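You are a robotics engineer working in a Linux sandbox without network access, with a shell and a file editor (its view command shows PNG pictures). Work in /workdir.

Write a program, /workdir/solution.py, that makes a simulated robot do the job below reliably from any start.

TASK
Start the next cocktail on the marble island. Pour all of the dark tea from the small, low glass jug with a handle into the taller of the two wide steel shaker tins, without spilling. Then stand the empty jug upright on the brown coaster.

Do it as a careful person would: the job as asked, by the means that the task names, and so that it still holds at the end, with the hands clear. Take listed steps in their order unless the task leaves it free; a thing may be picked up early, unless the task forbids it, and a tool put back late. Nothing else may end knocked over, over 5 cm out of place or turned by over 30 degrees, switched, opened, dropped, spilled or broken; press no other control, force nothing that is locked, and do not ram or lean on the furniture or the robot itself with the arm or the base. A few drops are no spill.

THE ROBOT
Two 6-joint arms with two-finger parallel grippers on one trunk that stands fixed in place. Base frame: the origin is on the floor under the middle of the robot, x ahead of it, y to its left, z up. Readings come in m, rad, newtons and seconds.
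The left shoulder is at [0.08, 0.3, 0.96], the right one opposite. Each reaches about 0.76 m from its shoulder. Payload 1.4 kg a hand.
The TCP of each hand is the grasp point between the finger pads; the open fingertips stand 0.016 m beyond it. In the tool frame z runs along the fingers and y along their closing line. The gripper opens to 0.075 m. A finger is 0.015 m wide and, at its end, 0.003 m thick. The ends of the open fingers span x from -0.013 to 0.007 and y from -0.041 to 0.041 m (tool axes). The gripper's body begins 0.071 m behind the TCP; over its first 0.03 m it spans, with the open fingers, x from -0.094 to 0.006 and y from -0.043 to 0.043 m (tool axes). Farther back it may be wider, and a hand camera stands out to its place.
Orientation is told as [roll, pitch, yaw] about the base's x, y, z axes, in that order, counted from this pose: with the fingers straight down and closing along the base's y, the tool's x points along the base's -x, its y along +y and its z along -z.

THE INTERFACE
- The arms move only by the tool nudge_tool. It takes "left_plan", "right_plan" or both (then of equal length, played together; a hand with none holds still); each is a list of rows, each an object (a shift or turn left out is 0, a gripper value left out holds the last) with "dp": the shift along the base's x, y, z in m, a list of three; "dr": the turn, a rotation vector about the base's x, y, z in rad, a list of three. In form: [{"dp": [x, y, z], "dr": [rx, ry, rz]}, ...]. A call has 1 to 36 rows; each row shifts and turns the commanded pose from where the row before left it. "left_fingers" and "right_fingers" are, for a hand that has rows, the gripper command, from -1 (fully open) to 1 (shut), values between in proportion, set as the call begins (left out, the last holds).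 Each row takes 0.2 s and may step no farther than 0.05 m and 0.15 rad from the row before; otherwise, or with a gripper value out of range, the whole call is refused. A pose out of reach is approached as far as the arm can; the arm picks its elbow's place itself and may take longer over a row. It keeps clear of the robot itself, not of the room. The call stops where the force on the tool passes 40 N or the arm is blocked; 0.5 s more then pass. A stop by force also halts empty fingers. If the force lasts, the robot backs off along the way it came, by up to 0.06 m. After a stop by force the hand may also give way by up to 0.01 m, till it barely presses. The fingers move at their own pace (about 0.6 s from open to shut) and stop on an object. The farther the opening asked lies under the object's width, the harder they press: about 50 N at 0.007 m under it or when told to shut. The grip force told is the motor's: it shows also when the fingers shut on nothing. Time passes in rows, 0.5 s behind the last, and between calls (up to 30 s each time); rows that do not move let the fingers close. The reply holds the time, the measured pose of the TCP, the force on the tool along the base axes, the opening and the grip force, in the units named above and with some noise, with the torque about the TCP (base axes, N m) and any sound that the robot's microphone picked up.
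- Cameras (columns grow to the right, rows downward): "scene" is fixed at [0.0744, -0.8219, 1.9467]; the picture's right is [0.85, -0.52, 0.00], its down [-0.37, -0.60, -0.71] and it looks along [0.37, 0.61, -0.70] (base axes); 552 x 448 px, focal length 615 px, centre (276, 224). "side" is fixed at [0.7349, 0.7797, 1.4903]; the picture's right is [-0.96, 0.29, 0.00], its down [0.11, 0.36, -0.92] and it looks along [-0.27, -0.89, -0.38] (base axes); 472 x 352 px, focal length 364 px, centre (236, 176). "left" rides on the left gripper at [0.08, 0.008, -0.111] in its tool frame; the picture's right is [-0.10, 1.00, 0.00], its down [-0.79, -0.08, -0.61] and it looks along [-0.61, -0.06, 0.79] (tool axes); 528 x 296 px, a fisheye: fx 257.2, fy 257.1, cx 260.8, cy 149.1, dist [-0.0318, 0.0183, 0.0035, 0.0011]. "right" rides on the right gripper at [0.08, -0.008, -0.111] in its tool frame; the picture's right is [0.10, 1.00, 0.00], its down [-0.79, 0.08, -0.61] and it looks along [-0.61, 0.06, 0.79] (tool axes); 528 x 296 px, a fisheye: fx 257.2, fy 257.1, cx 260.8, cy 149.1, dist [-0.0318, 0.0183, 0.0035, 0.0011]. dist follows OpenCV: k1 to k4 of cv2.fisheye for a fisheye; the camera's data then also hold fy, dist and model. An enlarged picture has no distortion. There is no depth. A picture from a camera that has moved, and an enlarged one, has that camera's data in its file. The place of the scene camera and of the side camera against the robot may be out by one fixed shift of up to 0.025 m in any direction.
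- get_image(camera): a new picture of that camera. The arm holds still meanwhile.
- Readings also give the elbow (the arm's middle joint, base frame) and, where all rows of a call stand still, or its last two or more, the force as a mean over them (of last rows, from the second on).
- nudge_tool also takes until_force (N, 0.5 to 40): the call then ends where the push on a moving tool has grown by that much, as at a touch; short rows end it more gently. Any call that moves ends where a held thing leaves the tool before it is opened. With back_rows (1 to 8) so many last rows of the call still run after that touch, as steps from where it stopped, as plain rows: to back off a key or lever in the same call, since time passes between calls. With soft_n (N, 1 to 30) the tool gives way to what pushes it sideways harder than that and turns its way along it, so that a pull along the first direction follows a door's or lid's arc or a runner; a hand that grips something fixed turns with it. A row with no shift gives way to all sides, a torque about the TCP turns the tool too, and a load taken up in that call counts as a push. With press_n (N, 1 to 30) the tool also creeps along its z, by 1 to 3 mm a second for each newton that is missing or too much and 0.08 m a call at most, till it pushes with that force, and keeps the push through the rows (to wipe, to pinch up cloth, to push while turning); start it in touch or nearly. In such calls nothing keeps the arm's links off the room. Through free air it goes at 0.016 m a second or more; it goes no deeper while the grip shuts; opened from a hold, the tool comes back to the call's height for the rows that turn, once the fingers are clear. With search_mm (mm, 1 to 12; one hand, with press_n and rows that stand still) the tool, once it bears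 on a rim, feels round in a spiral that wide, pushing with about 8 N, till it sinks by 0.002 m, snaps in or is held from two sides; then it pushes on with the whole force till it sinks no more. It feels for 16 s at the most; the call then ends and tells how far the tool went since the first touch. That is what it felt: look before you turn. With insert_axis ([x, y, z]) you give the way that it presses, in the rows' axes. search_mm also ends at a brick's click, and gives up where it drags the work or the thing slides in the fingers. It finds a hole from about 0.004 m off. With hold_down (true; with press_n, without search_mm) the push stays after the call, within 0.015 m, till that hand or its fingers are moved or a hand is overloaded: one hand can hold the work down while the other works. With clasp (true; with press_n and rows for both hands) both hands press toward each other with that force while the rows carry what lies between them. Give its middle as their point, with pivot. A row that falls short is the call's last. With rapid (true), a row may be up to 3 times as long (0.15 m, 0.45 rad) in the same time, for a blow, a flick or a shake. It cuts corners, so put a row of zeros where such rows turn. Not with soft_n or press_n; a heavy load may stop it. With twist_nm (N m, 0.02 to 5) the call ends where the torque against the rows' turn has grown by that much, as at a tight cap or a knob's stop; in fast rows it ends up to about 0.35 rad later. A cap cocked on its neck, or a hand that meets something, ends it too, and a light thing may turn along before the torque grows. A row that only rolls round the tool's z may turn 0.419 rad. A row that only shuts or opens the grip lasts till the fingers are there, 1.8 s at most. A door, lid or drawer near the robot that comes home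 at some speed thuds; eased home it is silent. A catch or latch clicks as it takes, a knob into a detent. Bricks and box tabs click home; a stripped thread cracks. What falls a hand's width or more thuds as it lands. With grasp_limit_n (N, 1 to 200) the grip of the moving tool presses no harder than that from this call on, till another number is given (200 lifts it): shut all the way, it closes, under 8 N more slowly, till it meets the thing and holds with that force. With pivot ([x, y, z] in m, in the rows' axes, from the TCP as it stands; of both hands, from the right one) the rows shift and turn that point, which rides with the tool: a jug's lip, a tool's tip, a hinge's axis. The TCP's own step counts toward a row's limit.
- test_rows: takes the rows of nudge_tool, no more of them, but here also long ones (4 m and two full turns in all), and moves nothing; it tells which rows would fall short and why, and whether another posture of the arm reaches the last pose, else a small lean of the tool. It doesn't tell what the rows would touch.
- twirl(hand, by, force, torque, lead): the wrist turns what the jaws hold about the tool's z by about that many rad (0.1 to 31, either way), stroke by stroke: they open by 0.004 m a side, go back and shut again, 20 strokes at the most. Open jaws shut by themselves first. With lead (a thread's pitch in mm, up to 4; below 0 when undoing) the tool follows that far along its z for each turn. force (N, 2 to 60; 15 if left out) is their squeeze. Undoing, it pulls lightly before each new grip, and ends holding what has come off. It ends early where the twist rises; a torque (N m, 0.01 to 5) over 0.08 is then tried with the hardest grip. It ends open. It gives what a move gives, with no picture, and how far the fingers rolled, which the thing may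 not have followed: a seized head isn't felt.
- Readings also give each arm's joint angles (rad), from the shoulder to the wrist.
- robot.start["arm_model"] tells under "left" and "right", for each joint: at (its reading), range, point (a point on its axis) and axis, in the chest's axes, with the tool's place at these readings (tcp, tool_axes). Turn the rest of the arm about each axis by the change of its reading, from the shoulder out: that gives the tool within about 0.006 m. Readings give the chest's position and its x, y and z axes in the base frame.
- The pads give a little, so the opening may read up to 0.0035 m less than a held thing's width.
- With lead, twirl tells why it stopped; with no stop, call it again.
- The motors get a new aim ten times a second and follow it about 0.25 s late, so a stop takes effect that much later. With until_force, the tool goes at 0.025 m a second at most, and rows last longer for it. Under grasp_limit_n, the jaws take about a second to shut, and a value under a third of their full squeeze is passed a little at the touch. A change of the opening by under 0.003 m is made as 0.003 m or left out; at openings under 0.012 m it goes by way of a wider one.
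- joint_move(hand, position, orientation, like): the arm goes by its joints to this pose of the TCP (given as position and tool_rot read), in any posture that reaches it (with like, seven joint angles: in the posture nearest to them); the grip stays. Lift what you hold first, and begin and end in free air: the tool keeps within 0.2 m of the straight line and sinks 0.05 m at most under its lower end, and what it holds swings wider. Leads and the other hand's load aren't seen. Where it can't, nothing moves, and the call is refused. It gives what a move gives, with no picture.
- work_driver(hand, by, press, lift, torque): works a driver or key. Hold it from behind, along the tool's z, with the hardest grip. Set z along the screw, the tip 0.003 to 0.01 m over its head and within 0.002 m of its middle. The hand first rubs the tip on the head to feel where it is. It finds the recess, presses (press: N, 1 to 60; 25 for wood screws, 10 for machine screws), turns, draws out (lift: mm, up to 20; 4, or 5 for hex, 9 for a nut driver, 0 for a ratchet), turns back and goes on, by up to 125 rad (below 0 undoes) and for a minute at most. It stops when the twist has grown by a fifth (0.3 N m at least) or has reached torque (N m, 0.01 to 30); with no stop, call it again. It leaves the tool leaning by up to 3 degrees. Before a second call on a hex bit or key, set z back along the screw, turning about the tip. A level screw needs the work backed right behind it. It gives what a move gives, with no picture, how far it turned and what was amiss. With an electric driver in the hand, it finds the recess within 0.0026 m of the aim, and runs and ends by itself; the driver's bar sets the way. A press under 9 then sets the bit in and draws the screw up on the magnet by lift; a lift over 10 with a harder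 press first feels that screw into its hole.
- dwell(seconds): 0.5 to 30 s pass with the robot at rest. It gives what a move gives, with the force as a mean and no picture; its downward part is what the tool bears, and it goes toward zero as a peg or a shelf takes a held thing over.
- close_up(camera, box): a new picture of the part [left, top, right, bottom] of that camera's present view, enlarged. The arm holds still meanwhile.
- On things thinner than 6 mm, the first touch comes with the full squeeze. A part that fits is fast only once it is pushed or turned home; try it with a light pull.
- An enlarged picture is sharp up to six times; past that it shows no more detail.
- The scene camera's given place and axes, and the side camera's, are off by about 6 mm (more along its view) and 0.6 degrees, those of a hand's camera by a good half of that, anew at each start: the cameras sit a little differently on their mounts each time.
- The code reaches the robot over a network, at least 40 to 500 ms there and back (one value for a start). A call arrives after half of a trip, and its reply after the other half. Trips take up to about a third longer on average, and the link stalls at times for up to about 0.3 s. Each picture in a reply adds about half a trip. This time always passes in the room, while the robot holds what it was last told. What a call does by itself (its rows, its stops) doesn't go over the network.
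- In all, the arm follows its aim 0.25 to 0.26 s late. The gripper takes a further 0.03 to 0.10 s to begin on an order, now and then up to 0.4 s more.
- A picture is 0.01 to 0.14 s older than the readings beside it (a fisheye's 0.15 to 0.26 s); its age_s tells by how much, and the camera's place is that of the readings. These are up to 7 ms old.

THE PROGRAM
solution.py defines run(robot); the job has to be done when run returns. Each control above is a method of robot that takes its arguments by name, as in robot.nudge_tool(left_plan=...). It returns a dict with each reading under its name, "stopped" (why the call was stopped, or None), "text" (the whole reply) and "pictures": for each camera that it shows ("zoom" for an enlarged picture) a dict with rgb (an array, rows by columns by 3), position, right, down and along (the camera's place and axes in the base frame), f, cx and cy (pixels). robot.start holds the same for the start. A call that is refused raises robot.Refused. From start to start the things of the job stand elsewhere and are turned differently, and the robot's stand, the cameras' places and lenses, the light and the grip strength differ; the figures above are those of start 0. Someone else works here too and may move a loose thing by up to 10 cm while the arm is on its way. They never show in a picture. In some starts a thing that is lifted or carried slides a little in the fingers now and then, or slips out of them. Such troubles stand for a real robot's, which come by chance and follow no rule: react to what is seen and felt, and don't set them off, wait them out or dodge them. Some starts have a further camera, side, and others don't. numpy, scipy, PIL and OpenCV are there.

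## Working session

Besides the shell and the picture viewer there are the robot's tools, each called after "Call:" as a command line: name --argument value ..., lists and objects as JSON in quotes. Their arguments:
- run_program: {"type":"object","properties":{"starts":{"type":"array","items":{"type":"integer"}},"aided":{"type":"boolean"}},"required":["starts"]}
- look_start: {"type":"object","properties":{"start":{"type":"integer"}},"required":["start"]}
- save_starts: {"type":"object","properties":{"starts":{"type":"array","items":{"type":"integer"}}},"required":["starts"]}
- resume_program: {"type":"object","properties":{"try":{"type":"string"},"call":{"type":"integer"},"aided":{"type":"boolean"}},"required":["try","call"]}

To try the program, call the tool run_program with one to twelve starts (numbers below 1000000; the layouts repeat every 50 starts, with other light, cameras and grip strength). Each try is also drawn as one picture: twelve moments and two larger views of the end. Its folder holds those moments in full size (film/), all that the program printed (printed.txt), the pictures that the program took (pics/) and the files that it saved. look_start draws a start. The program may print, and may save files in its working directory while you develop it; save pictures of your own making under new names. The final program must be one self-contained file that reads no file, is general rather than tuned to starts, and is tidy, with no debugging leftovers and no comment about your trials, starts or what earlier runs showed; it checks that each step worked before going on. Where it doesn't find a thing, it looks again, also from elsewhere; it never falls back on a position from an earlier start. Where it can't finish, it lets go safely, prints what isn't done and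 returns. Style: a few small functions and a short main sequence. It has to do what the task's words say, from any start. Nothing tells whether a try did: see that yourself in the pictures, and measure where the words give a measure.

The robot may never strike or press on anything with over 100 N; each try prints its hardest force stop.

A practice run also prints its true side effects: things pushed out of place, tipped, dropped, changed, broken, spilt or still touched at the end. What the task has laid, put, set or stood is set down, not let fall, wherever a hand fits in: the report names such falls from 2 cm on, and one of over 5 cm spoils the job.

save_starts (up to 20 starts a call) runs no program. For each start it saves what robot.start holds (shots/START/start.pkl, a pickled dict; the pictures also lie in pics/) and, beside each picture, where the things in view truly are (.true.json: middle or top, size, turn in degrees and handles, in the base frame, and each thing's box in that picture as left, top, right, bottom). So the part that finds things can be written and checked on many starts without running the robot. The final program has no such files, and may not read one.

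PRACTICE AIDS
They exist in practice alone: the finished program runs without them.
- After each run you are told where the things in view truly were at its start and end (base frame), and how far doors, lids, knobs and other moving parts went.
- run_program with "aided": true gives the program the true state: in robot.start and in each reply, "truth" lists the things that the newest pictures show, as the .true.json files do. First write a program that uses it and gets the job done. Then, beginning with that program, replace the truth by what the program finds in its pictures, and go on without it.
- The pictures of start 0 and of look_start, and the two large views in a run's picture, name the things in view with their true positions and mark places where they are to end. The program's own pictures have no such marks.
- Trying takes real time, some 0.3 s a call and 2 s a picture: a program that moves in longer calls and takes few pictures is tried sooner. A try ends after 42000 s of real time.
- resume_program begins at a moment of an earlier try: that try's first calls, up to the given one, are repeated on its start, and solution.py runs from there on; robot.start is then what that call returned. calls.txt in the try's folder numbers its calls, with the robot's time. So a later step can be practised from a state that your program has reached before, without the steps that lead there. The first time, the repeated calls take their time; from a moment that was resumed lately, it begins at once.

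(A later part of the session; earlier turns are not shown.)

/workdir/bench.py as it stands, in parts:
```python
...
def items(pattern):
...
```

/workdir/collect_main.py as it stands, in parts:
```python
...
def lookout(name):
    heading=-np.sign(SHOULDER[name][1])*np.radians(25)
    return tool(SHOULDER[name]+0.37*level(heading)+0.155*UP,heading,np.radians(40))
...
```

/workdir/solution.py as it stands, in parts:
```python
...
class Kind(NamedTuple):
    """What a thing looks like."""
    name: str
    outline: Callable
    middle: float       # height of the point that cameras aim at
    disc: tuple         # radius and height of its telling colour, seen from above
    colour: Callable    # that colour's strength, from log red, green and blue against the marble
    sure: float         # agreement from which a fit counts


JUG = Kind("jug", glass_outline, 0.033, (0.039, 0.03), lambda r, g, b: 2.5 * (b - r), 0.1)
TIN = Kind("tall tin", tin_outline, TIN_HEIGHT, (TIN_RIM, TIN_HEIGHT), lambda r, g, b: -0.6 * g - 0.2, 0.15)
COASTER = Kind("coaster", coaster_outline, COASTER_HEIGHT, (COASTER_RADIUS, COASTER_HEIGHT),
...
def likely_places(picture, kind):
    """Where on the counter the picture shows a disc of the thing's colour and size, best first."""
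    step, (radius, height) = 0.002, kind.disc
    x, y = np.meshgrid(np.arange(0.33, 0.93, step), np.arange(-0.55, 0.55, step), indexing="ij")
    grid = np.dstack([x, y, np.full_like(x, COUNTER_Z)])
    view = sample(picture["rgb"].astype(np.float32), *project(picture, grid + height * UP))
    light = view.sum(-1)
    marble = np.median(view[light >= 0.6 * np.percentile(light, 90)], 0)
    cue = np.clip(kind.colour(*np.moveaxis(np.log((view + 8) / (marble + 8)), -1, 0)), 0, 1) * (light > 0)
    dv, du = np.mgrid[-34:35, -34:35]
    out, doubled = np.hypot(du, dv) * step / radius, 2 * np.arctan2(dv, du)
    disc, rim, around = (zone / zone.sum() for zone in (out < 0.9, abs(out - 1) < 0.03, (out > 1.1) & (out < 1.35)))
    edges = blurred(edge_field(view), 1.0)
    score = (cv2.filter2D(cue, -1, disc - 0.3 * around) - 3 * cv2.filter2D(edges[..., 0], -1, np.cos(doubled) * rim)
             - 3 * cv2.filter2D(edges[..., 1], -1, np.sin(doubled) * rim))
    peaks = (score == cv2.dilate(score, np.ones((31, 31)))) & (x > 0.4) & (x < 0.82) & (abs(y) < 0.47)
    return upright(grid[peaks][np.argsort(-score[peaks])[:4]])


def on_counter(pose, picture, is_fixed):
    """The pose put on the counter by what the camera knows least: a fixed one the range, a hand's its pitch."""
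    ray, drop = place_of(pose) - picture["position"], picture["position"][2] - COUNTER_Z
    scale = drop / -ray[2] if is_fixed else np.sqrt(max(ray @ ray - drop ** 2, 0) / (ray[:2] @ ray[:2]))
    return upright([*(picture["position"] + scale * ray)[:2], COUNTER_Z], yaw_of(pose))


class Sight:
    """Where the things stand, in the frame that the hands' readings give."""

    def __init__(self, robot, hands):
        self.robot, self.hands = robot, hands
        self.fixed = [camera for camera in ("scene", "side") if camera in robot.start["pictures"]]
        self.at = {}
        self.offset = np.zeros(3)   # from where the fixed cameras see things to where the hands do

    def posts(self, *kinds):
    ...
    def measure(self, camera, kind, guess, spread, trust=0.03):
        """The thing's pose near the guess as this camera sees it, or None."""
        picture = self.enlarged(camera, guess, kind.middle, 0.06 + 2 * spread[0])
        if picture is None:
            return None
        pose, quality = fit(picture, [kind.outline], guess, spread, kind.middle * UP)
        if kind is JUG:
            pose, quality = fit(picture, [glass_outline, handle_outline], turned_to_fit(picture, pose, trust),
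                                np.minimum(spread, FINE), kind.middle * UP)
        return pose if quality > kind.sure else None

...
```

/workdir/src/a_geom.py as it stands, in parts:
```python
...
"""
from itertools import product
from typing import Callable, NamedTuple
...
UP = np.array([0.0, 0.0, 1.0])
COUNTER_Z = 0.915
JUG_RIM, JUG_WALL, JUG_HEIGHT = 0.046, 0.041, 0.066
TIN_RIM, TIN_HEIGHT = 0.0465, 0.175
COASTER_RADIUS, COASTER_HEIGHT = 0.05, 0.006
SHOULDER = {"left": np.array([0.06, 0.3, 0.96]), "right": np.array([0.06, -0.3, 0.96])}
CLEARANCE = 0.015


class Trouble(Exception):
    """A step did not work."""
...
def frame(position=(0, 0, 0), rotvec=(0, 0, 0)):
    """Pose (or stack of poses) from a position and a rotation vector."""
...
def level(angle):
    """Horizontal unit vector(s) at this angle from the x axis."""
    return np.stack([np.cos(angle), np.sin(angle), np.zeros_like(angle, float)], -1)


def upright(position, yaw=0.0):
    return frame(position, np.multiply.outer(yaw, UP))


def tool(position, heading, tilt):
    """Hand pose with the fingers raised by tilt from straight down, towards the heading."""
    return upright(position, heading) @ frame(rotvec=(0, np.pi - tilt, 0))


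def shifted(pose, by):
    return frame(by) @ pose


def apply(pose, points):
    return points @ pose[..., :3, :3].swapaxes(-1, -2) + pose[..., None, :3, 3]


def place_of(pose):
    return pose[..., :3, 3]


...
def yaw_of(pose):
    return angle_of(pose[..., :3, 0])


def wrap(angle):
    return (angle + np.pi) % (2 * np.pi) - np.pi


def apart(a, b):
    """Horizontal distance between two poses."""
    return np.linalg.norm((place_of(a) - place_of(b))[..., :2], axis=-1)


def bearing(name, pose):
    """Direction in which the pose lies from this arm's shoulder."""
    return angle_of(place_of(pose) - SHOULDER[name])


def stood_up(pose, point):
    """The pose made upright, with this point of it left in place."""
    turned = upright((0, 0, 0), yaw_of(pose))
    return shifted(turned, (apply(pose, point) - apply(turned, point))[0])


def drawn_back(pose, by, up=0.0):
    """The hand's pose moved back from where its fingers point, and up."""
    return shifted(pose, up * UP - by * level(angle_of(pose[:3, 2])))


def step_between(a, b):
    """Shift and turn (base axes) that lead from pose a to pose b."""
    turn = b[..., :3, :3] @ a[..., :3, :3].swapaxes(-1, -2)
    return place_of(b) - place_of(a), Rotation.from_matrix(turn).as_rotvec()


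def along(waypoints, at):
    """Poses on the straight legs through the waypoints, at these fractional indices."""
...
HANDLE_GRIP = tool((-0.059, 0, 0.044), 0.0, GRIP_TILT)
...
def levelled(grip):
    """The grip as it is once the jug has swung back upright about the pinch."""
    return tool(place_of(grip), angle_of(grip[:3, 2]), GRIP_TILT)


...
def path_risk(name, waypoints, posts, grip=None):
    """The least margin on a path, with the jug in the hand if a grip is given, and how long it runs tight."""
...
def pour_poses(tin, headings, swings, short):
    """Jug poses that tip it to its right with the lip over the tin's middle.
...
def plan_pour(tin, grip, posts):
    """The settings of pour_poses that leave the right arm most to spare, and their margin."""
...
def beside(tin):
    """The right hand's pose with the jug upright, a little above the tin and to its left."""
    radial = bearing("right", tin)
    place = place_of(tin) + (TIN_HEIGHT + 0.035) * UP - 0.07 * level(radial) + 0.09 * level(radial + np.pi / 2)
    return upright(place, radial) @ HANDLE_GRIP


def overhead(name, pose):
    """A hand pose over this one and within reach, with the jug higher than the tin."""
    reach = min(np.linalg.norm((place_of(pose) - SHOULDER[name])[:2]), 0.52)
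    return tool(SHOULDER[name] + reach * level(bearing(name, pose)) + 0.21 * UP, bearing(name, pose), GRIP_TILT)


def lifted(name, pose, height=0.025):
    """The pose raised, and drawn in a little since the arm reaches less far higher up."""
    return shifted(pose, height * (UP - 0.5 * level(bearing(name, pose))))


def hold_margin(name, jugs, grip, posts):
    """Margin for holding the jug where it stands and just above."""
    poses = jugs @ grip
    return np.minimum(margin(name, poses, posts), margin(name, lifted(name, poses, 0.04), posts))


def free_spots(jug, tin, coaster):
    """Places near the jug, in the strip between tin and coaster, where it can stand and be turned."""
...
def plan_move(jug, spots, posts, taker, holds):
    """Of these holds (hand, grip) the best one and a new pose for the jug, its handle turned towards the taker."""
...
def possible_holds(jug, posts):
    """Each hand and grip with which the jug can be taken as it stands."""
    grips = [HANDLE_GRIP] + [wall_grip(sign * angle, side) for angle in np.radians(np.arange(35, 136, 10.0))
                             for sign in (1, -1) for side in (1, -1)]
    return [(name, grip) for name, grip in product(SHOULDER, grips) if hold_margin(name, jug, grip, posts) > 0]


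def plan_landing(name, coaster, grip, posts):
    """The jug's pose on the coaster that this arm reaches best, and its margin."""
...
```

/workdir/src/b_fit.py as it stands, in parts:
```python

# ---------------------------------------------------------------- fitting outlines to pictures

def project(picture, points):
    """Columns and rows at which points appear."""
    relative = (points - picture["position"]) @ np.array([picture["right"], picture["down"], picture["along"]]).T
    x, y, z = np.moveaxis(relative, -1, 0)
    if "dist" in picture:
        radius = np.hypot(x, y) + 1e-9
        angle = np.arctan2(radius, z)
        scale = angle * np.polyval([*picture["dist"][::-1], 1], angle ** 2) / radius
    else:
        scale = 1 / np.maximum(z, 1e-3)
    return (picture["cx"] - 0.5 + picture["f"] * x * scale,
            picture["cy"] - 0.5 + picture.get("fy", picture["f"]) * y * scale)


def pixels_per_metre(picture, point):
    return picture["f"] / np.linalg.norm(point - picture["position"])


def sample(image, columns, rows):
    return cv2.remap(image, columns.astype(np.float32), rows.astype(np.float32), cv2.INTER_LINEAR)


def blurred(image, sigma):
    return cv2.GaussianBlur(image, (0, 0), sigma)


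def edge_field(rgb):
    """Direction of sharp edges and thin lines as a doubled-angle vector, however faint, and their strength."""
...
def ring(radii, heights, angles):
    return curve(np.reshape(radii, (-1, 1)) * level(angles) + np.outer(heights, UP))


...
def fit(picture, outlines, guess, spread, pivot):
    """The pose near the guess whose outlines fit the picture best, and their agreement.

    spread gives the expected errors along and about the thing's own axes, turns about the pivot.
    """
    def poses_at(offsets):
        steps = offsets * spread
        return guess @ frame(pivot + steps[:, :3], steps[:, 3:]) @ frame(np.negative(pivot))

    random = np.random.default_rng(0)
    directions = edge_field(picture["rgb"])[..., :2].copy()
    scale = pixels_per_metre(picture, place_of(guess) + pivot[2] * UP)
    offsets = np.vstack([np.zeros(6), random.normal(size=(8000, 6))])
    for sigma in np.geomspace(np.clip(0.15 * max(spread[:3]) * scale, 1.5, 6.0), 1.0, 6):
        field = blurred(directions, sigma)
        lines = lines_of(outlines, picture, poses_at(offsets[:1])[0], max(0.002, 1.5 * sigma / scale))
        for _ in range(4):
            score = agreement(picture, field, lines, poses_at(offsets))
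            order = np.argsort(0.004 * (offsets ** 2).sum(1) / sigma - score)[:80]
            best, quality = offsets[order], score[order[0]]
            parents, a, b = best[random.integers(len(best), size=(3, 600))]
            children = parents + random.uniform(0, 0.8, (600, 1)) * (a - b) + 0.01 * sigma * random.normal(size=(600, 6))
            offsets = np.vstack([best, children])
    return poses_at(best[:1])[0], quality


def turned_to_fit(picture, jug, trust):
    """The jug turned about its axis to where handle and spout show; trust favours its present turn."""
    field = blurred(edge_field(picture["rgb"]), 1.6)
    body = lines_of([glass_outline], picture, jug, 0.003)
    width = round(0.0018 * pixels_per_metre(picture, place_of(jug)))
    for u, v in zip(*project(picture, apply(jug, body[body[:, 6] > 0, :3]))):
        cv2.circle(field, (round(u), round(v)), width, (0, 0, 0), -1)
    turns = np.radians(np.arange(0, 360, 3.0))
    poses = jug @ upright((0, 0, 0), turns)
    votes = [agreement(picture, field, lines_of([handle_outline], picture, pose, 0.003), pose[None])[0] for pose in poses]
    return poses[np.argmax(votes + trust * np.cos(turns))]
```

View /workdir/v/m.png

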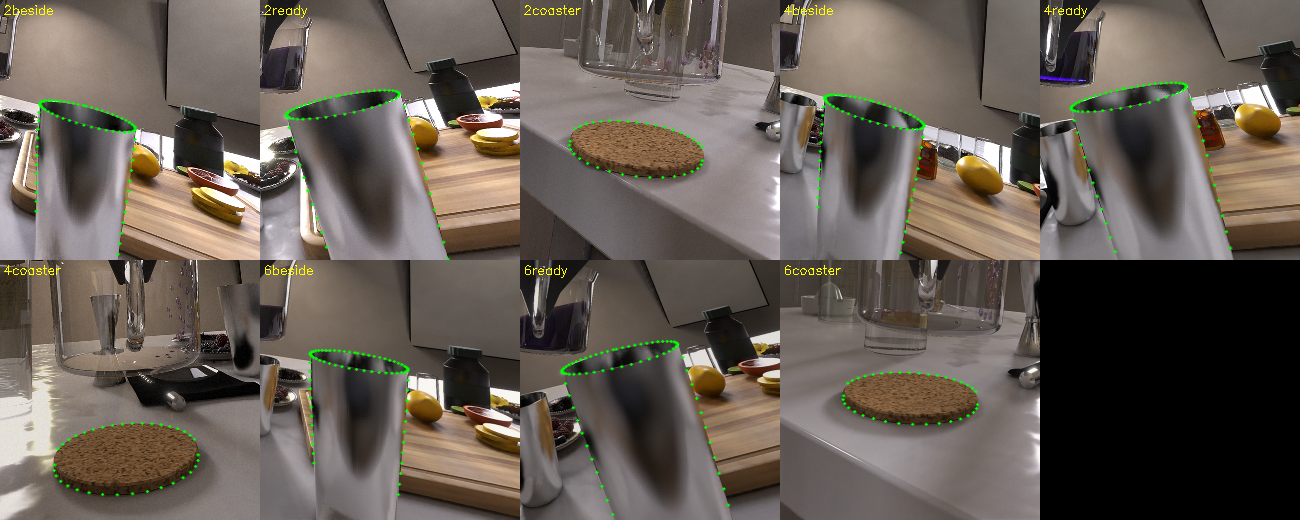

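```bash
cd /workdir && python - <<'EOF'
s=open('src/b_fit.py').read()
s=s.replace('''directions = edge_field(picture["rgb"])[..., :2].copy()''','''directions = picture["edges"][..., :2].copy()''')
s=s.replace('''blurred(edge_field(picture["rgb"]), 1.6)''','''blurred(picture["edges"], 1.6)''')
s=s.rstrip('\n')+'''


def shows_tea(picture, jug):
    """Whether the bottom of the jug is clearly bluer than the rest of the picture."""
    rgb = picture["rgb"].astype(np.float32) + 8
    tint = np.log(rgb[..., 2] / rgb[..., 1])
    points = 0.03 * level(np.radians(np.r_[-130:-59:5, 60:131:5])) + 0.008 * UP
    return np.median(sample(tint, *project(picture, apply(jug[None], points)))) > np.median(tint) + 0.1
'''
open('src/b_fit.py','w').write(s)
EOF
cat > src/c_find.py <<'EOF'


# ---------------------------------------------------------------- finding the things

class Kind(NamedTuple):
    """What a thing looks like."""
    name: str
    outline: Callable
    middle: float       # height of the point that cameras aim at
    disc: tuple         # radius and height of its telling colour from above, and how much the disc's edge tells
    colour: Callable    # that colour's strength, from log red, green and blue against the marble
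    sure: float         # agreement from which a fit counts


JUG = Kind("jug", glass_outline, 0.033, (0.039, 0.03, 1), lambda r, g, b: 2.5 * (b - r), 0.095)
TIN = Kind("tall tin", tin_outline, TIN_HEIGHT, (TIN_RIM, TIN_HEIGHT, 3), lambda r, g, b: -0.6 * g - 0.15, 0.2)
COASTER = Kind("coaster", coaster_outline, COASTER_HEIGHT, (COASTER_RADIUS, COASTER_HEIGHT, 3),
               lambda r, g, b: 2 * (r - b) - 0.3, 0.16)

# Expected errors of a guess: along and about the thing's axes, in m and rad.
WIDE = np.array([0.05, 0.05, 0.02, 0.02, 0.02, 0.05])
FIXED = np.array([0.02, 0.02, 0.02, 0.005, 0.005, 0.05])
FAR = np.array([0.025, 0.025, 0.025, 0.04, 0.04, 0.05])
NEAR = np.array([0.013, 0.013, 0.013, 0.04, 0.04, 0.05])
FINE = np.array([0.005, 0.005, 0.005, 0.03, 0.03, 0.05])
HELD = np.array([0.004, 0.003, 0.008, 0.03, 0.12, 0.04])


def likely_places(picture, kind):
    """Where on the counter the picture shows a disc of the thing's colour and size, best first."""
    step, (radius, height, edge_weight) = 0.002, kind.disc
    x, y = np.meshgrid(np.arange(0.33, 0.93, step), np.arange(-0.55, 0.55, step), indexing="ij")
    grid = np.dstack([x, y, np.full_like(x, COUNTER_Z)])
    view = sample(picture["rgb"].astype(np.float32), *project(picture, grid + height * UP))
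    light = view.sum(-1)
    marble = np.median(view[light >= 0.6 * np.percentile(light, 90)], 0)
    cue = np.clip(kind.colour(*np.moveaxis(np.log((view + 8) / (marble + 8)), -1, 0)), 0, 1) * (light > 0)
    dv, du = np.mgrid[-34:35, -34:35]
    out, doubled = np.hypot(du, dv) * step / radius, 2 * np.arctan2(dv, du)
    disc, rim, around = (zone / zone.sum() for zone in (out < 0.9, abs(out - 1) < 0.03, (out > 1.1) & (out < 1.35)))
    edges = blurred(edge_field(view), 1.0)
    roundness = -cv2.filter2D(edges[..., 0], -1, np.cos(doubled) * rim) - cv2.filter2D(edges[..., 1], -1, np.sin(doubled) * rim)
    colour = cv2.filter2D(cue, -1, disc)
    score = colour - 0.3 * cv2.filter2D(cue, -1, around) + edge_weight * roundness
    score -= 1.5 * np.maximum(np.hypot(x - 0.5, y) - 0.25, 0)
    peaks = (score == cv2.dilate(score, np.ones((31, 31)))) & (colour > 0.3) & (x > 0.4) & (x < 0.82) & (abs(y) < 0.47)
    return [upright(place) for place in grid[peaks][np.argsort(-score[peaks])[:4]]]


def on_counter(pose, camera, is_fixed):
    """The pose put on the counter by what the camera knows least: a fixed one the range, a hand's its pitch."""
    ray, drop = place_of(pose) - camera["position"], camera["position"][2] - COUNTER_Z
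    scale = drop / -ray[2] if is_fixed else np.sqrt(max(ray @ ray - drop ** 2, 0) / (ray[:2] @ ray[:2]))
    return upright([*(camera["position"] + scale * ray)[:2], COUNTER_Z], yaw_of(pose))


class Sight:
    """Where the things stand, in the frame that the hands' readings give."""

    def __init__(self, robot, hands):
        self.robot, self.hands = robot, hands
        self.fixed = [camera for camera in ("scene", "side") if camera in robot.start["pictures"]]
        self.at = {}
        self.offset = np.zeros(3)   # from where the fixed cameras see things to where the hands do
        self.picture = None         # the newest enlarged picture

    def posts(self, *kinds):
        sizes = {TIN: (TIN_RIM, TIN_HEIGHT), JUG: (JUG_RIM, JUG_HEIGHT)}
        return [(*self.at[kind][:2, 3], sizes[kind][0], self.at[kind][2, 3] + sizes[kind][1])
                for kind in kinds if kind in self.at]

    def shift_all(self, by):
        self.offset = self.offset + by
        self.at = {kind: shifted(pose, by) for kind, pose in self.at.items()}

    def enlarge(self, camera, pose, height, radius):
        """Take an enlarged picture of a ball this high over the pose; False if that is out of view."""
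        view = self.robot.start["pictures"][camera]
        if camera in self.hands:
            pose = self.hands[camera].first_pose @ np.linalg.inv(self.hands[camera].pose) @ pose
        point = apply(pose, height * UP)[0]
        centre, size = np.array(project(view, point)), np.array(view["rgb"].shape[1::-1])
        if (centre < 0).any() or (centre > size).any():
            return False
        half = radius * pixels_per_metre(view, point)
        box = [*np.clip(centre - half, 0, size - 20), *np.clip(centre + half, 20, size)]
        self.picture = self.robot.close_up(camera=camera, box=[int(edge) for edge in box])["pictures"]["zoom"]
        self.picture["edges"] = edge_field(self.picture["rgb"])
        return True

    def measure(self, camera, kind, guess, spread, trust=0.03):
        """The thing's pose near the guess as this camera sees it, or None."""
        if not self.enlarge(camera, guess, kind.middle, 0.06 + 2 * spread[0]):
            return None
        if camera in self.fixed and kind is not TIN and TIN in self.at:
            mouth = place_of(self.at[TIN]) - self.offset + ring(1.05 * TIN_RIM, TIN_HEIGHT, np.linspace(0, 6, 24))[:, :3]
            cv2.fillConvexPoly(self.picture["edges"], np.stack(project(self.picture, mouth), 1).astype(np.int32), (0, 0, 0))
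        pose, quality = fit(self.picture, [kind.outline], guess, spread, kind.middle * UP)
        if kind is JUG:
            pose, quality = fit(self.picture, [glass_outline, handle_outline], turned_to_fit(self.picture, pose, trust),
                                np.minimum(spread, FINE), kind.middle * UP)
        return pose if quality > kind.sure else None

    def search(self, kind, cameras):
        """Look for the thing on the whole counter, or near its last place, with one camera after the other."""
        for camera in cameras:
            is_fixed = camera in self.fixed
            offset = self.offset * is_fixed
            picture = self.robot.get_image(camera=camera)["pictures"][camera]
            guesses = [(pose, FIXED if is_fixed else FAR) for pose in likely_places(picture, kind)]
            if kind in self.at:
                last = shifted(self.at[kind], -offset)
                guesses = [guess for guess in guesses if apart(guess[0], last) < 0.17] + [(last, WIDE)] * (kind is JUG)
            for guess, spread in guesses:
                pose = self.measure(camera, kind, guess, spread, trust=0.0)
                if pose is not None and abs(pose[2, 3] - COUNTER_Z) < 0.05:
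                    pose = on_counter(pose, picture, True) if is_fixed else stood_up(pose, kind.middle * UP)
                    self.at[kind] = shifted(pose, offset)
                    return True
        return False

    def align(self, hand):
        """Shift all that is known to where this hand, from its lookout, sees the jug and the coaster."""
        seen = {}
        for kind in (kind for kind in (JUG, COASTER) if kind in self.at):
            pose = self.measure(hand.name, kind, self.at[kind], FAR)
            if pose is not None:
                seen[kind] = on_counter(pose, self.picture, False)
        shifts = [place_of(pose) - place_of(self.at[kind]) for kind, pose in seen.items()]
        if shifts:
            if np.linalg.norm(shifts[0] - shifts[-1]) > 0.035:
                raise Trouble("the jug or the coaster has been moved")
            self.shift_all(shifts[0])
        self.at.update(seen)

    def confirm(self, hand, kind, spread, point):
        """Whether the hand sees the thing about where it is expected; that point of it is then known well."""
        hand.wait()
        pose = self.measure(hand.name, kind, self.at[kind], spread)
        if pose is None:
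            self.search(kind, self.fixed + [hand.name])
            return False
        pose = stood_up(pose, point)
        shift = place_of(pose) - place_of(self.at[kind])
        in_place = np.linalg.norm(shift[:2]) < 2.3 * spread[0]
        if in_place:
            self.shift_all(shift)
        self.at[kind] = pose
        return in_place

    def check_grip(self, hand):
        """Measure how the jug now lies in the fingers, and return its pose."""
        hand.wait()
        jug = hand.pose @ np.linalg.inv(hand.grip)
        if self.enlarge(hand.name, jug, JUG.middle, 0.08):
            pose, quality = fit(self.picture, [glass_outline, handle_outline], jug, HELD, place_of(hand.grip))
            if quality > JUG.sure:
                jug, hand.grip = pose, np.linalg.inv(pose) @ hand.pose
        return jug
EOF
cat > src/d_hand.py <<'EOF'


# ---------------------------------------------------------------- moving

class Hand:
    """One arm: its last readings, and smooth moves through waypoints."""

    def __init__(self, robot, name):
        self.robot, self.name = robot, name
        inward = -np.sign(SHOULDER[name][1]) * np.radians(25)
        self.rest = tool((0.25, SHOULDER[name][1], 1.02), 0.0, np.radians(25))
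        self.lookout = tool(SHOULDER[name] + 0.37 * level(inward) + 0.155 * UP, inward, np.radians(40))
        self.grip = None    # the hand's pose in the frame of the jug that it holds
        self.read(robot.start)
        self.first_pose = self.aim = self.pose

    def read(self, reply):
        turn = Rotation.from_euler("xyz", reply[f"{self.name}_tool_rot"]).as_rotvec()
        self.pose = frame(reply[f"{self.name}_position"], turn) @ tool((0, 0, 0), 0.0, 0.0)
        self.gap = reply[f"{self.name}_finger_gap"]
        if self.grip is not None and self.gap < 0.002:
            self.grip, self.aim = None, self.pose
            raise Trouble("the jug slipped out of the fingers")

    def wait(self, seconds=0.5):
        self.read(self.robot.dwell(seconds=seconds))

    def send(self, rows, **options):
        reply = self.robot.nudge_tool(**{f"{self.name}_plan": rows}, **options)
        self.read(reply)
        if reply["stopped"] or "out of reach" in reply["text"]:
            self.aim = self.pose
            return False
        return True

    def move(self, *waypoints, speed=0.15, turn_speed=0.6, correct=1.0):
        """Ease through the waypoints; correct is how much of the arm's present lag is made up."""
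        waypoints = np.array([along([self.aim, self.pose], np.array([correct]))[0], *waypoints])
        shift, turn = (np.linalg.norm(step, axis=1) for step in step_between(waypoints[:-1], waypoints[1:]))
        clock = np.cumsum([0, *np.maximum(shift / speed, turn / turn_speed) + 1e-6])
        pieces = int(np.ceil(clock[-1] / 5.8))
        count = int(np.ceil(1.1 * clock[-1] / pieces / 0.2)) + 2
        pace = np.minimum(np.minimum(np.arange(count), np.arange(count)[::-1]) + 1, 3.0)
        part = np.cumsum([0, *pace]) / pace.sum()
        for piece in range(pieces):
            poses = along(waypoints, np.interp((piece + part) / pieces * clock[-1], clock, np.arange(len(clock))))
            self.aim = poses[-1]
            if not self.send([{"dp": dp.tolist(), "dr": dr.tolist()} for dp, dr in zip(*step_between(poses[:-1], poses[1:]))]):
                return False
        return True

    def miss(self, goal):
        return np.linalg.norm(place_of(goal) - place_of(self.pose))

    def settle(self, goal, tolerance=0.003):
        """Move to the goal, and again while the soft joints leave the hand beside it."""
        self.move(goal, speed=0.05)
        for _ in range(2):
            if self.miss(goal) > tolerance:
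                self.move(goal, speed=0.05, correct=0.7)

    def open_to(self, gap):
        self.send([{}] * 5, grasp_limit_n=60, **{f"{self.name}_fingers": 1 - 2 * gap / 0.075})

    def travel(self, goal, posts):
        """Go to the goal by the one of a few routes that keeps best clear of the posts."""
        def drawn_in(pose, by):
            return shifted(pose, -by * level(bearing(self.name, pose)))

        routes = [[goal]] + [[drawn_in(self.pose, first), drawn_in(goal, last), goal]
                             for first, last in product((0, 0.05, 0.1, 0.17), repeat=2)]
        least, tightness = np.array([path_risk(self.name, [self.pose, *route], posts, self.grip) for route in routes]).T
        best = np.argmin(tightness)
        if least[best] < -CLEARANCE:
            raise Trouble(f"the {self.name} arm has no clear way")
        self.move(*routes[best], speed=0.15 if self.grip is None else 0.09)
        if self.miss(goal) > 0.04:
            raise Trouble(f"the {self.name} arm did not get where it was sent")

    def touch_down(self):
        """Lower the held jug till the hand no longer follows, then ease the push."""
        self.move(shifted(self.aim, -0.015 * UP), speed=0.03, correct=0)
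        for _ in range(8):
            height = self.pose[2, 3]
            self.move(shifted(self.aim, -0.009 * UP), speed=0.03, correct=0)
            if height - self.pose[2, 3] < 0.003:
                self.move(self.pose, correct=0.4)
                return
        raise Trouble("the jug met nothing to stand on")
EOF
cat > src/e_job.py <<'EOF'


# ---------------------------------------------------------------- the job

class Job:
    """The steps of the job; each checks its work and raises Trouble if it has to be tried again."""

    def __init__(self, robot):
        self.hands = {name: Hand(robot, name) for name in SHOULDER}
        self.sight = Sight(robot, self.hands)
        self.origin = None      # where the jug was last picked up

    def withdraw(self):
        for hand in self.hands.values():
            if hand.miss(hand.rest) > 0.04:
                hand.travel(hand.rest, self.sight.posts(TIN))

    def look_out(self, hand):
        self.withdraw()
        hand.open_to(OPENING)
        hand.move(hand.lookout)
        hand.wait()
        self.sight.align(hand)

    def survey(self, hand):
        """Find the things with the fixed cameras, or else with the hands', and leave this hand at its lookout."""
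        self.withdraw()
        missing = [kind for kind in (TIN, JUG, COASTER) if not self.sight.search(kind, self.sight.fixed)]
        for looker in [other for other in self.hands.values() if missing and other is not hand] + [hand]:
            self.look_out(looker)
            missing = [kind for kind in missing if not self.sight.search(kind, [looker.name])]
        for kind in missing:
            if kind not in self.sight.at:
                raise Trouble(f"the {kind.name} was not found")

    def approach(self, hand, kind, viewpoint, point):
        """Bring the hand to its viewpoint of the thing, following the thing if it has been moved."""
        for _ in range(4):
            hand.travel(viewpoint(self.sight.at[kind]), self.sight.posts(TIN, *[JUG] * (hand.grip is None)))
            if self.sight.confirm(hand, kind, NEAR, point):
                return
        raise Trouble(f"the {hand.name} hand lost sight of the {kind.name}")

    def take(self, hand, grip):
        """Close in on the jug by sight, grip it and lift it a little."""
        sight = self.sight
        far, near = ((0.07, 0.045), (0.03, 0.01)) if grip is HANDLE_GRIP else ((0.095, 0.045), (0.0, 0.035))
        self.approach(hand, JUG, lambda jug: drawn_back(jug @ grip, *far), place_of(grip))
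        if hold_margin(hand.name, sight.at[JUG], grip, sight.posts(TIN)) < -0.005:
            raise Trouble("the jug stands badly for this grip")
        hand.settle(drawn_back(sight.at[JUG] @ grip, *near), 0.006)
        if not sight.confirm(hand, JUG, 1.5 * FINE, place_of(grip)):
            raise Trouble("the jug is no longer in front of the fingers")
        hand.settle(sight.at[JUG] @ grip)
        hand.open_to(0)
        self.origin = sight.at[JUG]
        hand.grip = np.linalg.inv(self.origin) @ hand.pose
        hand.wait()
        hand.move(lifted(hand.name, hand.pose, 0.06), speed=0.05)
        if grip is HANDLE_GRIP:
            sight.check_grip(hand)

    def put(self, hand, place):
        """Set the held jug down there and draw the open hand away."""
        goal = place @ levelled(hand.grip)
        hand.travel(lifted(hand.name, goal, 0.035), self.sight.posts(TIN))
        hand.settle(shifted(goal, 0.015 * UP), 0.004)
        self.release(hand)

    def release(self, hand):
        if hand.grip is not None:
            hand.touch_down()
            self.sight.at[JUG] = stood_up(hand.pose @ np.linalg.inv(hand.grip), place_of(hand.grip))
        hand.grip = None
        hand.open_to(OPENING)
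        hand.move(drawn_back(hand.pose, 0.005, 0.04), drawn_back(hand.pose, 0.08, 0.055), speed=0.06)

    def get_hold(self, taker):
        """Take the jug by its handle with this hand, turning it on the counter first where needed."""
        sight = self.sight
        for _ in range(5):
            self.survey(taker)
            jug, posts = sight.at[JUG], sight.posts(TIN)
            if hold_margin(taker.name, jug, HANDLE_GRIP, posts) > 0.006:
                return self.take(taker, HANDLE_GRIP)
            spots = free_spots(jug, sight.at[TIN], sight.at[COASTER])
            name, grip, goal = plan_move(jug, spots, posts, taker.name, possible_holds(jug, posts))
            if name != taker.name:
                self.look_out(self.hands[name])
            self.take(self.hands[name], grip)
            self.put(self.hands[name], shifted(goal, place_of(self.origin) - place_of(jug)))
        raise Trouble("the jug's handle could not be brought within reach")

    def pour(self):
        """Tip the jug over the tall tin till it is empty."""
        hand, sight = self.hands["right"], self.sight
        self.get_hold(hand)
        hand.travel(overhead(hand.name, hand.pose), sight.posts(TIN))
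        for _ in range(4):
            self.approach(hand, TIN, beside, TIN_HEIGHT * UP)
            sight.check_grip(hand)
            settings, spare = plan_pour(sight.at[TIN], hand.grip, sight.posts(TIN))
            if spare < -0.012:
                raise Trouble("the tin is out of reach for pouring")
            poses = pour_poses(sight.at[TIN], *settings) @ hand.grip
            hand.move(*poses[:3], speed=0.06, turn_speed=0.3)
            if sight.confirm(hand, TIN, 1.5 * FINE, TIN_HEIGHT * UP):
                sight.check_grip(hand)
                poses = pour_poses(sight.at[TIN], *settings) @ hand.grip
                hand.settle(poses[2], 0.005)
                hand.move(*poses[3:10], turn_speed=0.22, correct=0.5)
                hand.move(*poses[10:], turn_speed=0.22, correct=0.5)
                hand.wait(3)
                hand.move(*poses[11:1:-1], turn_speed=0.5, correct=0)
            hand.move(poses[0], turn_speed=0.5)
            hand.travel(beside(sight.at[TIN]), sight.posts(TIN))
            jug = sight.check_grip(hand)
            if not shows_tea(sight.picture, jug):
                return
        raise Trouble("there is still tea in the jug")

    def landing(self, hand):
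        """The jug's pose on the coaster for this hand, or None if it does not reach there."""
        grip = HANDLE_GRIP if hand.grip is None else levelled(hand.grip)
        place, spare = plan_landing(hand.name, self.sight.at[COASTER], grip, self.sight.posts(TIN))
        return place if spare > -0.002 else None

    def set_aside(self, hand, taker):
        """Put the held jug down near where it stood, its handle towards the taker."""
        sight = self.sight
        spots = free_spots(self.origin, sight.at[TIN], sight.at[COASTER])
        _, _, place = plan_move(self.origin, spots, sight.posts(TIN), taker, [(hand.name, levelled(hand.grip))])
        if hand.pose[2, 3] > COUNTER_Z + TIN_HEIGHT:
            hand.travel(overhead(hand.name, place), sight.posts(TIN))
        self.put(hand, place)

    def land(self):
        """Stand the jug on the coaster, by way of the left hand if the right one does not reach it."""
        hand, sight = self.hands["right"], self.sight
        if hand.grip is not None and self.landing(hand) is None:
            self.set_aside(hand, "left")
        if hand.grip is None:
            hand = self.hands["left"]
            self.get_hold(hand)
        else:
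            hand.travel(overhead(hand.name, sight.at[COASTER]), sight.posts(TIN))

        def viewpoint(_):
            place = self.landing(hand)
            if place is None:
                raise Trouble(f"the {hand.name} hand does not reach the coaster")
            return drawn_back(place @ levelled(hand.grip), 0.07, 0.06)

        self.approach(hand, COASTER, viewpoint, COASTER_HEIGHT * UP)
        sight.check_grip(hand)
        viewpoint(None)
        self.put(hand, self.landing(hand))
        hand.wait()
        jug = sight.measure(hand.name, JUG, sight.at[JUG], NEAR)
        coaster = sight.measure(hand.name, COASTER, sight.at[COASTER], NEAR)
        if jug is None or apart(jug, sight.at[COASTER] if coaster is None else coaster) > 0.022:
            raise Trouble("the jug is not seen on the middle of the coaster")
        self.withdraw()

    def let_go(self):
        """Set down what is held, and draw the hands clear."""
        for hand in self.hands.values():
            try:
                if hand.grip is not None:
                    self.set_aside(hand, hand.name)
            except Trouble:
                pass
            if hand.grip is not None or (hand.pose[2, 3] < COUNTER_Z + 0.14 and hand.pose[0, 3] > 0.42):
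                self.release(hand)
        self.withdraw()


def run(robot):
    job = Job(robot)
    steps = {"pouring the tea into the tall tin": job.pour, "standing the jug on the coaster": job.land}
    for _ in range(8):
        try:
            for name, step in list(steps.items()):
                step()
                del steps[name]
            return
        except (Trouble, robot.Refused) as trouble:
            print(f"Trouble while {name}: {trouble}.")
            with suppress(Trouble, robot.Refused):
                job.let_go()
    print("Not done:", " and ".join(steps))
EOF
python - <<'EOF'
s=open('/workdir/src/a_geom.py').read()
s=s.replace("from itertools import product","from contextlib import suppress\nfrom itertools import product").replace("CLEARANCE = 0.015\n","CLEARANCE = 0.015\nOPENING = 0.034\n")
open('/workdir/src/a_geom.py','w').write(s)
EOF
cat > harness.py <<'EOF'


# ================= dev harness (not part of the final program)
import pickle, traceback, time
_run = run
def run(robot):
    TR={}; TEXT=[]; LOG=[]; ST={'t':0,'call':0,'job':None,'prev':{}}
    def say(*a): TEXT.append(f"{ST['call']:3d} {ST['t']:5.0f} "+' '.join(map(str,a)))
    def mm(v): return (np.asarray(v)*1000).round().astype(int).tolist()
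    NAMES={'jug':'small glass jug','tall tin':'large shaker tin','coaster':'coaster'}
    def note(r):
        for t in r.get('truth') or []:
            n=t['name']
            if n in NAMES.values() and n in TR and np.linalg.norm(np.subtract(TR[n]['centre'],t['centre']))>0.012 and (n!='small glass jug' or not ST.get('touched')):
                say('MOVED',n,TR[n]['centre'],'->',t['centre'],TR[n]['yaw'],t['yaw']); print('moved:',n)
            if n=='small glass jug': ST['touched']=ST['job'] is not None and any(h.grip is not None for h in ST['job'].hands.values())
            TR[n]=t
        ST['t']=r.get('time_s',ST['t'])
    def tpose(kind):
        t=TR.get(NAMES[kind.name])
        if t is None: return None
        y=np.radians(t['yaw']); c=np.array(t['centre'])
        return upright(c-0.0333*UP+0.01*level(y),y) if kind is JUG else upright([*c[:2],COUNTER_Z])
    class R:
        Refused=robot.Refused; start=robot.start
        def __getattr__(s,n):
            def f(**k):
                ST['call']+=1; r=getattr(robot,n)(**k); note(r)
                if n=='nudge_tool':
                    if any(v==1 for a,v in k.items() if a.endswith('fingers')): ST['touched']=True
                    if r['stopped'] or 'out of reach' in r['text']: say('  STOP',r['stopped'],[l for l in r['text'].split('\n') if 'reach' in l][:1])
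                return r
            return f
    note(robot.start); G=globals(); _fit=G['fit']; LAST={}
    def fit2(picture,outlines,guess,spread,pivot):
        pose,q=_fit(picture,outlines,guess,spread,pivot); LAST.update(pose=pose,q=q,picture=picture); return pose,q
    G['fit']=fit2
    def keep(**k):
        p={a:b for a,b in LAST['picture'].items() if a not in('edges','rgb')}; p['jpg']=cv2.imencode('.png',LAST['picture']['rgb'])[1]
        LOG.append(dict(k,z=p,fit=LAST['pose'],q=LAST['q'],truth={n:TR.get(n) for n in NAMES.values()},call=ST['call']))
    def wrap_method(cls,name,before=None,after=None):
        f=getattr(cls,name)
        def g(s,*a,**k):
            c=before(s,*a,**k) if before else None
            r=f(s,*a,**k)
            if after: after(s,c,r,*a,**k)
            return r
        setattr(cls,name,g)
    def m_after(s,c,r,camera,kind,guess,spread,trust=0.03):
        if not LAST: say('  measure',camera,kind.name,'out of view'); return
        P=LAST['pose']; T=tpose(kind); pt=kind.middle*UP; keep(camera=camera,kind=kind.name,guess=guess,spread=spread,ok=r is not None)
        say(f"  #{len(LOG)-1} {camera} {kind.name} s{spread[0]*1000:.0f} q{LAST['q']:.2f}",'' if r is not None else 'REJECT','-guess',mm((apply(P,pt)-apply(guess,pt))[0]),'-true',T is not None and mm((apply(P,pt)-apply(T,pt))[0]),f"yaw{np.degrees(wrap(yaw_of(P)-yaw_of(T))):.0f} tilt{np.degrees(np.arccos(P[2,2])):.0f}" if kind is JUG and T is not None else '')
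    wrap_method(Sight,'measure',lambda *a,**k:LAST.clear(),m_after)
    def g_after(s,old,r,hand):
        if not LAST: return
        keep(camera=hand.name,kind='held',guess=hand.pose@np.linalg.inv(old),spread=HELD,ok=True); g=hand.grip; t=TR.get('small glass jug',{})
        rgb=s.picture['rgb'].astype(np.float32)+8; tint=np.log(rgb[...,2]/rgb[...,1]); pts=0.03*level(np.radians(np.r_[-130:-59:5,60:131:5]))+0.008*UP
        tea=np.median(sample(tint,*project(s.picture,apply(r[None],pts))))-np.median(tint)
        say(f"  #{len(LOG)-1} grip q{LAST['q']:.2f}",mm(place_of(g)-place_of(HANDLE_GRIP)),'rot',np.degrees(step_between(HANDLE_GRIP,g)[1]).round().tolist(),'gap',hand.gap,'true tilt',t.get('tilt'),'z',t.get('foot_top_z',[0])[0],f'tea {tea:.2f}')
    wrap_method(Sight,'check_grip',lambda s,h:(LAST.clear(),h.grip)[1],g_after)
    for n in('survey','pour','land','let_go','set_aside'): wrap_method(Job,n,lambda s,*a,n=n:(ST.update(job=s),say(n,*[getattr(x,'name',x) for x in a])))
    wrap_method(Job,'take',lambda s,h,g:say('take',h.name,'H' if g is HANDLE_GRIP else 'W'),lambda s,c,r,h,g:say('  lifted',mm(h.pose[2,3]-(s.origin@h.grip)[2,3]),'gap',h.gap))
    wrap_method(Job,'put',lambda s,h,p:say('put',h.name,mm(place_of(p)),round(np.degrees(yaw_of(p)))),lambda s,c,r,h,p:say('  put off by',mm(place_of(s.sight.at[JUG])-place_of(p))))
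    def mv_after(s,c,r,*w,**k):
        if ST.get('td') is not None: ST['td'].append(mm(s.pose[2,3]-c[2,3]))
        if k.get('turn_speed')==0.22:
            say('  poured',r,mm(place_of(s.pose)-place_of(w[-1])))
            if 'truth' in robot.start:
                R().get_image(camera='scene'); j=TR['small glass jug']; say('   jug-tin',mm(np.subtract(j['centre'],TR['large shaker tin']['centre'])-0.0875*UP),'planned',mm(apply(w[-1]@np.linalg.inv(s.grip),np.array([-0.01,0,0.0335]))[0]-place_of(ST['job'].sight.at[TIN])-TIN_HEIGHT*UP),'tilt',j['tilt'])
    wrap_method(Hand,'move',lambda s,*a,**k:s.pose,mv_after)
    wrap_method(Hand,'touch_down',lambda s:ST.update(td=[]),lambda s,c,r:(say('  down',ST['td']),ST.update(td=None)))
    _print=print
    def print2(*a): say('PRINT',*a); _print(*a)
    G['print']=print2
    try: _run(R())
    except Exception: say(traceback.format_exc()); _print(traceback.format_exc()[-600:])
    finally: pickle.dump(LOG,open('log.pkl','wb')); open('text.txt','w').write('\n'.join(TEXT)+'\n')
EOF
cat > mk.sh <<'EOF'
#!/bin/bash
cd /workdir; if [ "$1" = final ]; then cat src/[a-e]_*.py > solution.py; else cat src/[a-e]_*.py harness.py > solution.py; fi; python -c "import solution" && wc -l solution.py
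EOF
chmod +x mk.sh; ./mk.sh
```

```text
962 solution.py
```

Call:
run_program --starts '[0,4]' --aided true

```text
start 0: the program ran to its end; ended at 185 s after 105 calls; force stops 0; side effects: none; picture: runs/012_start0/film.png
truly, at the start (base frame, m): small glass jug middle [0.638, -0.047, 0.948], turned 21.0 degrees; large shaker tin middle [0.662, -0.213, 1.003], turned -32.0 degrees; coaster middle [0.591, 0.174, 0.918], turned 6.0 degrees; vodka bottle middle [0.73, 0.243, 1.067], turned 82.0 degrees; tall cocktail glass middle [0.7, -0.523, 0.994], turned 90.0 degrees; ice cube middle [0.685, -0.517, 1.054], turned 71.0 degrees; ice cube middle [0.715, -0.514, 1.055], turned -56.0 degrees
truly, at the end (base frame, m): small glass jug middle [0.589, 0.173, 0.954], turned 47.0 degrees; large shaker tin middle [0.662, -0.213, 1.003], turned -33.0 degrees; coaster middle [0.593, 0.177, 0.918], turned 6.0 degrees
truly, parts that move: island barware drawer slides from 0 (shut) to 400 (open) mm: 0 at the start, 0 to 0 on the way, 0 at the end
Trouble while pouring the tea into the tall tin: the jug slipped out of the fingers.

start 4: the program ran to its end; ended at 218 s after 137 calls; force stops 0; side effects: none; picture: runs/012_start4/film.png
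truly, at the start (base frame, m): small glass jug middle [0.568, 0.073, 0.948], turned 94.0 degrees; large shaker tin middle [0.635, -0.063, 1.003], turned -163.0 degrees; coaster middle [0.573, 0.27, 0.918], turned -18.0 degrees; tall cocktail glass middle [0.65, -0.373, 0.994], turned 90.0 degrees; ice cube middle [0.635, -0.367, 1.054], turned 71.0 degrees; tall cocktail glass middle [0.646, -0.472, 0.994], turned 90.0 degrees; ice cube middle [0.665, -0.364, 1.055], turned -56.0 degrees; vodka bottle middle [0.68, 0.393, 1.067], turned 82.0 degrees; ice cube middle [0.636, -0.465, 1.055], turned 70.0 degrees; ice cube middle [0.661, -0.473, 1.057], turned -94.0 degrees; long bar spoon middle [0.807, 0.223, 0.921], turned -175.0 degrees; black napkin middle [0.778, 0.176, 0.917], its own corners [[0.871, 0.11, 0.916], [0.872, 0.116, 0.917], [0.864, 0.114, 0.918], [0.864, 0.116, 0.919]], 26% lying open; steel jigger middle [0.814, 0.272, 0.976], turned 90.0 degrees; lime wedge middle [0.808, -0.391, 0.95], turned -130.0 degrees; chamomile tea cup middle [0.607, -0.678, 0.943], turned 90.0 degrees; island barware drawer middle [0.748, 0.075, 0.763], slid to 0.0 (shut 0.0, open 0.4)
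truly, at the end (base frame, m): small glass jug middle [0.567, 0.272, 0.954], turned -4.0 degrees; large shaker tin middle [0.635, -0.063, 1.003], turned -163.0 degrees; coaster middle [0.573, 0.27, 0.918], turned -18.0 degrees; ice cube middle [0.635, -0.367, 1.054], turned 71.0 degrees; tall cocktail glass middle [0.65, -0.373, 0.994], turned 90.0 degrees; ice cube middle [0.636, -0.465, 1.055], turned 70.0 degrees; ice cube middle [0.665, -0.364, 1.055], turned -56.0 degrees; tall cocktail glass middle [0.646, -0.472, 0.994], turned 90.0 degrees; vodka bottle middle [0.68, 0.393, 1.067], turned 82.0 degrees
truly, parts that move: island barware drawer slides from 0 (shut) to 400 (open) mm: 0 at the start, 0 to 0 on the way, 0 at the end
```

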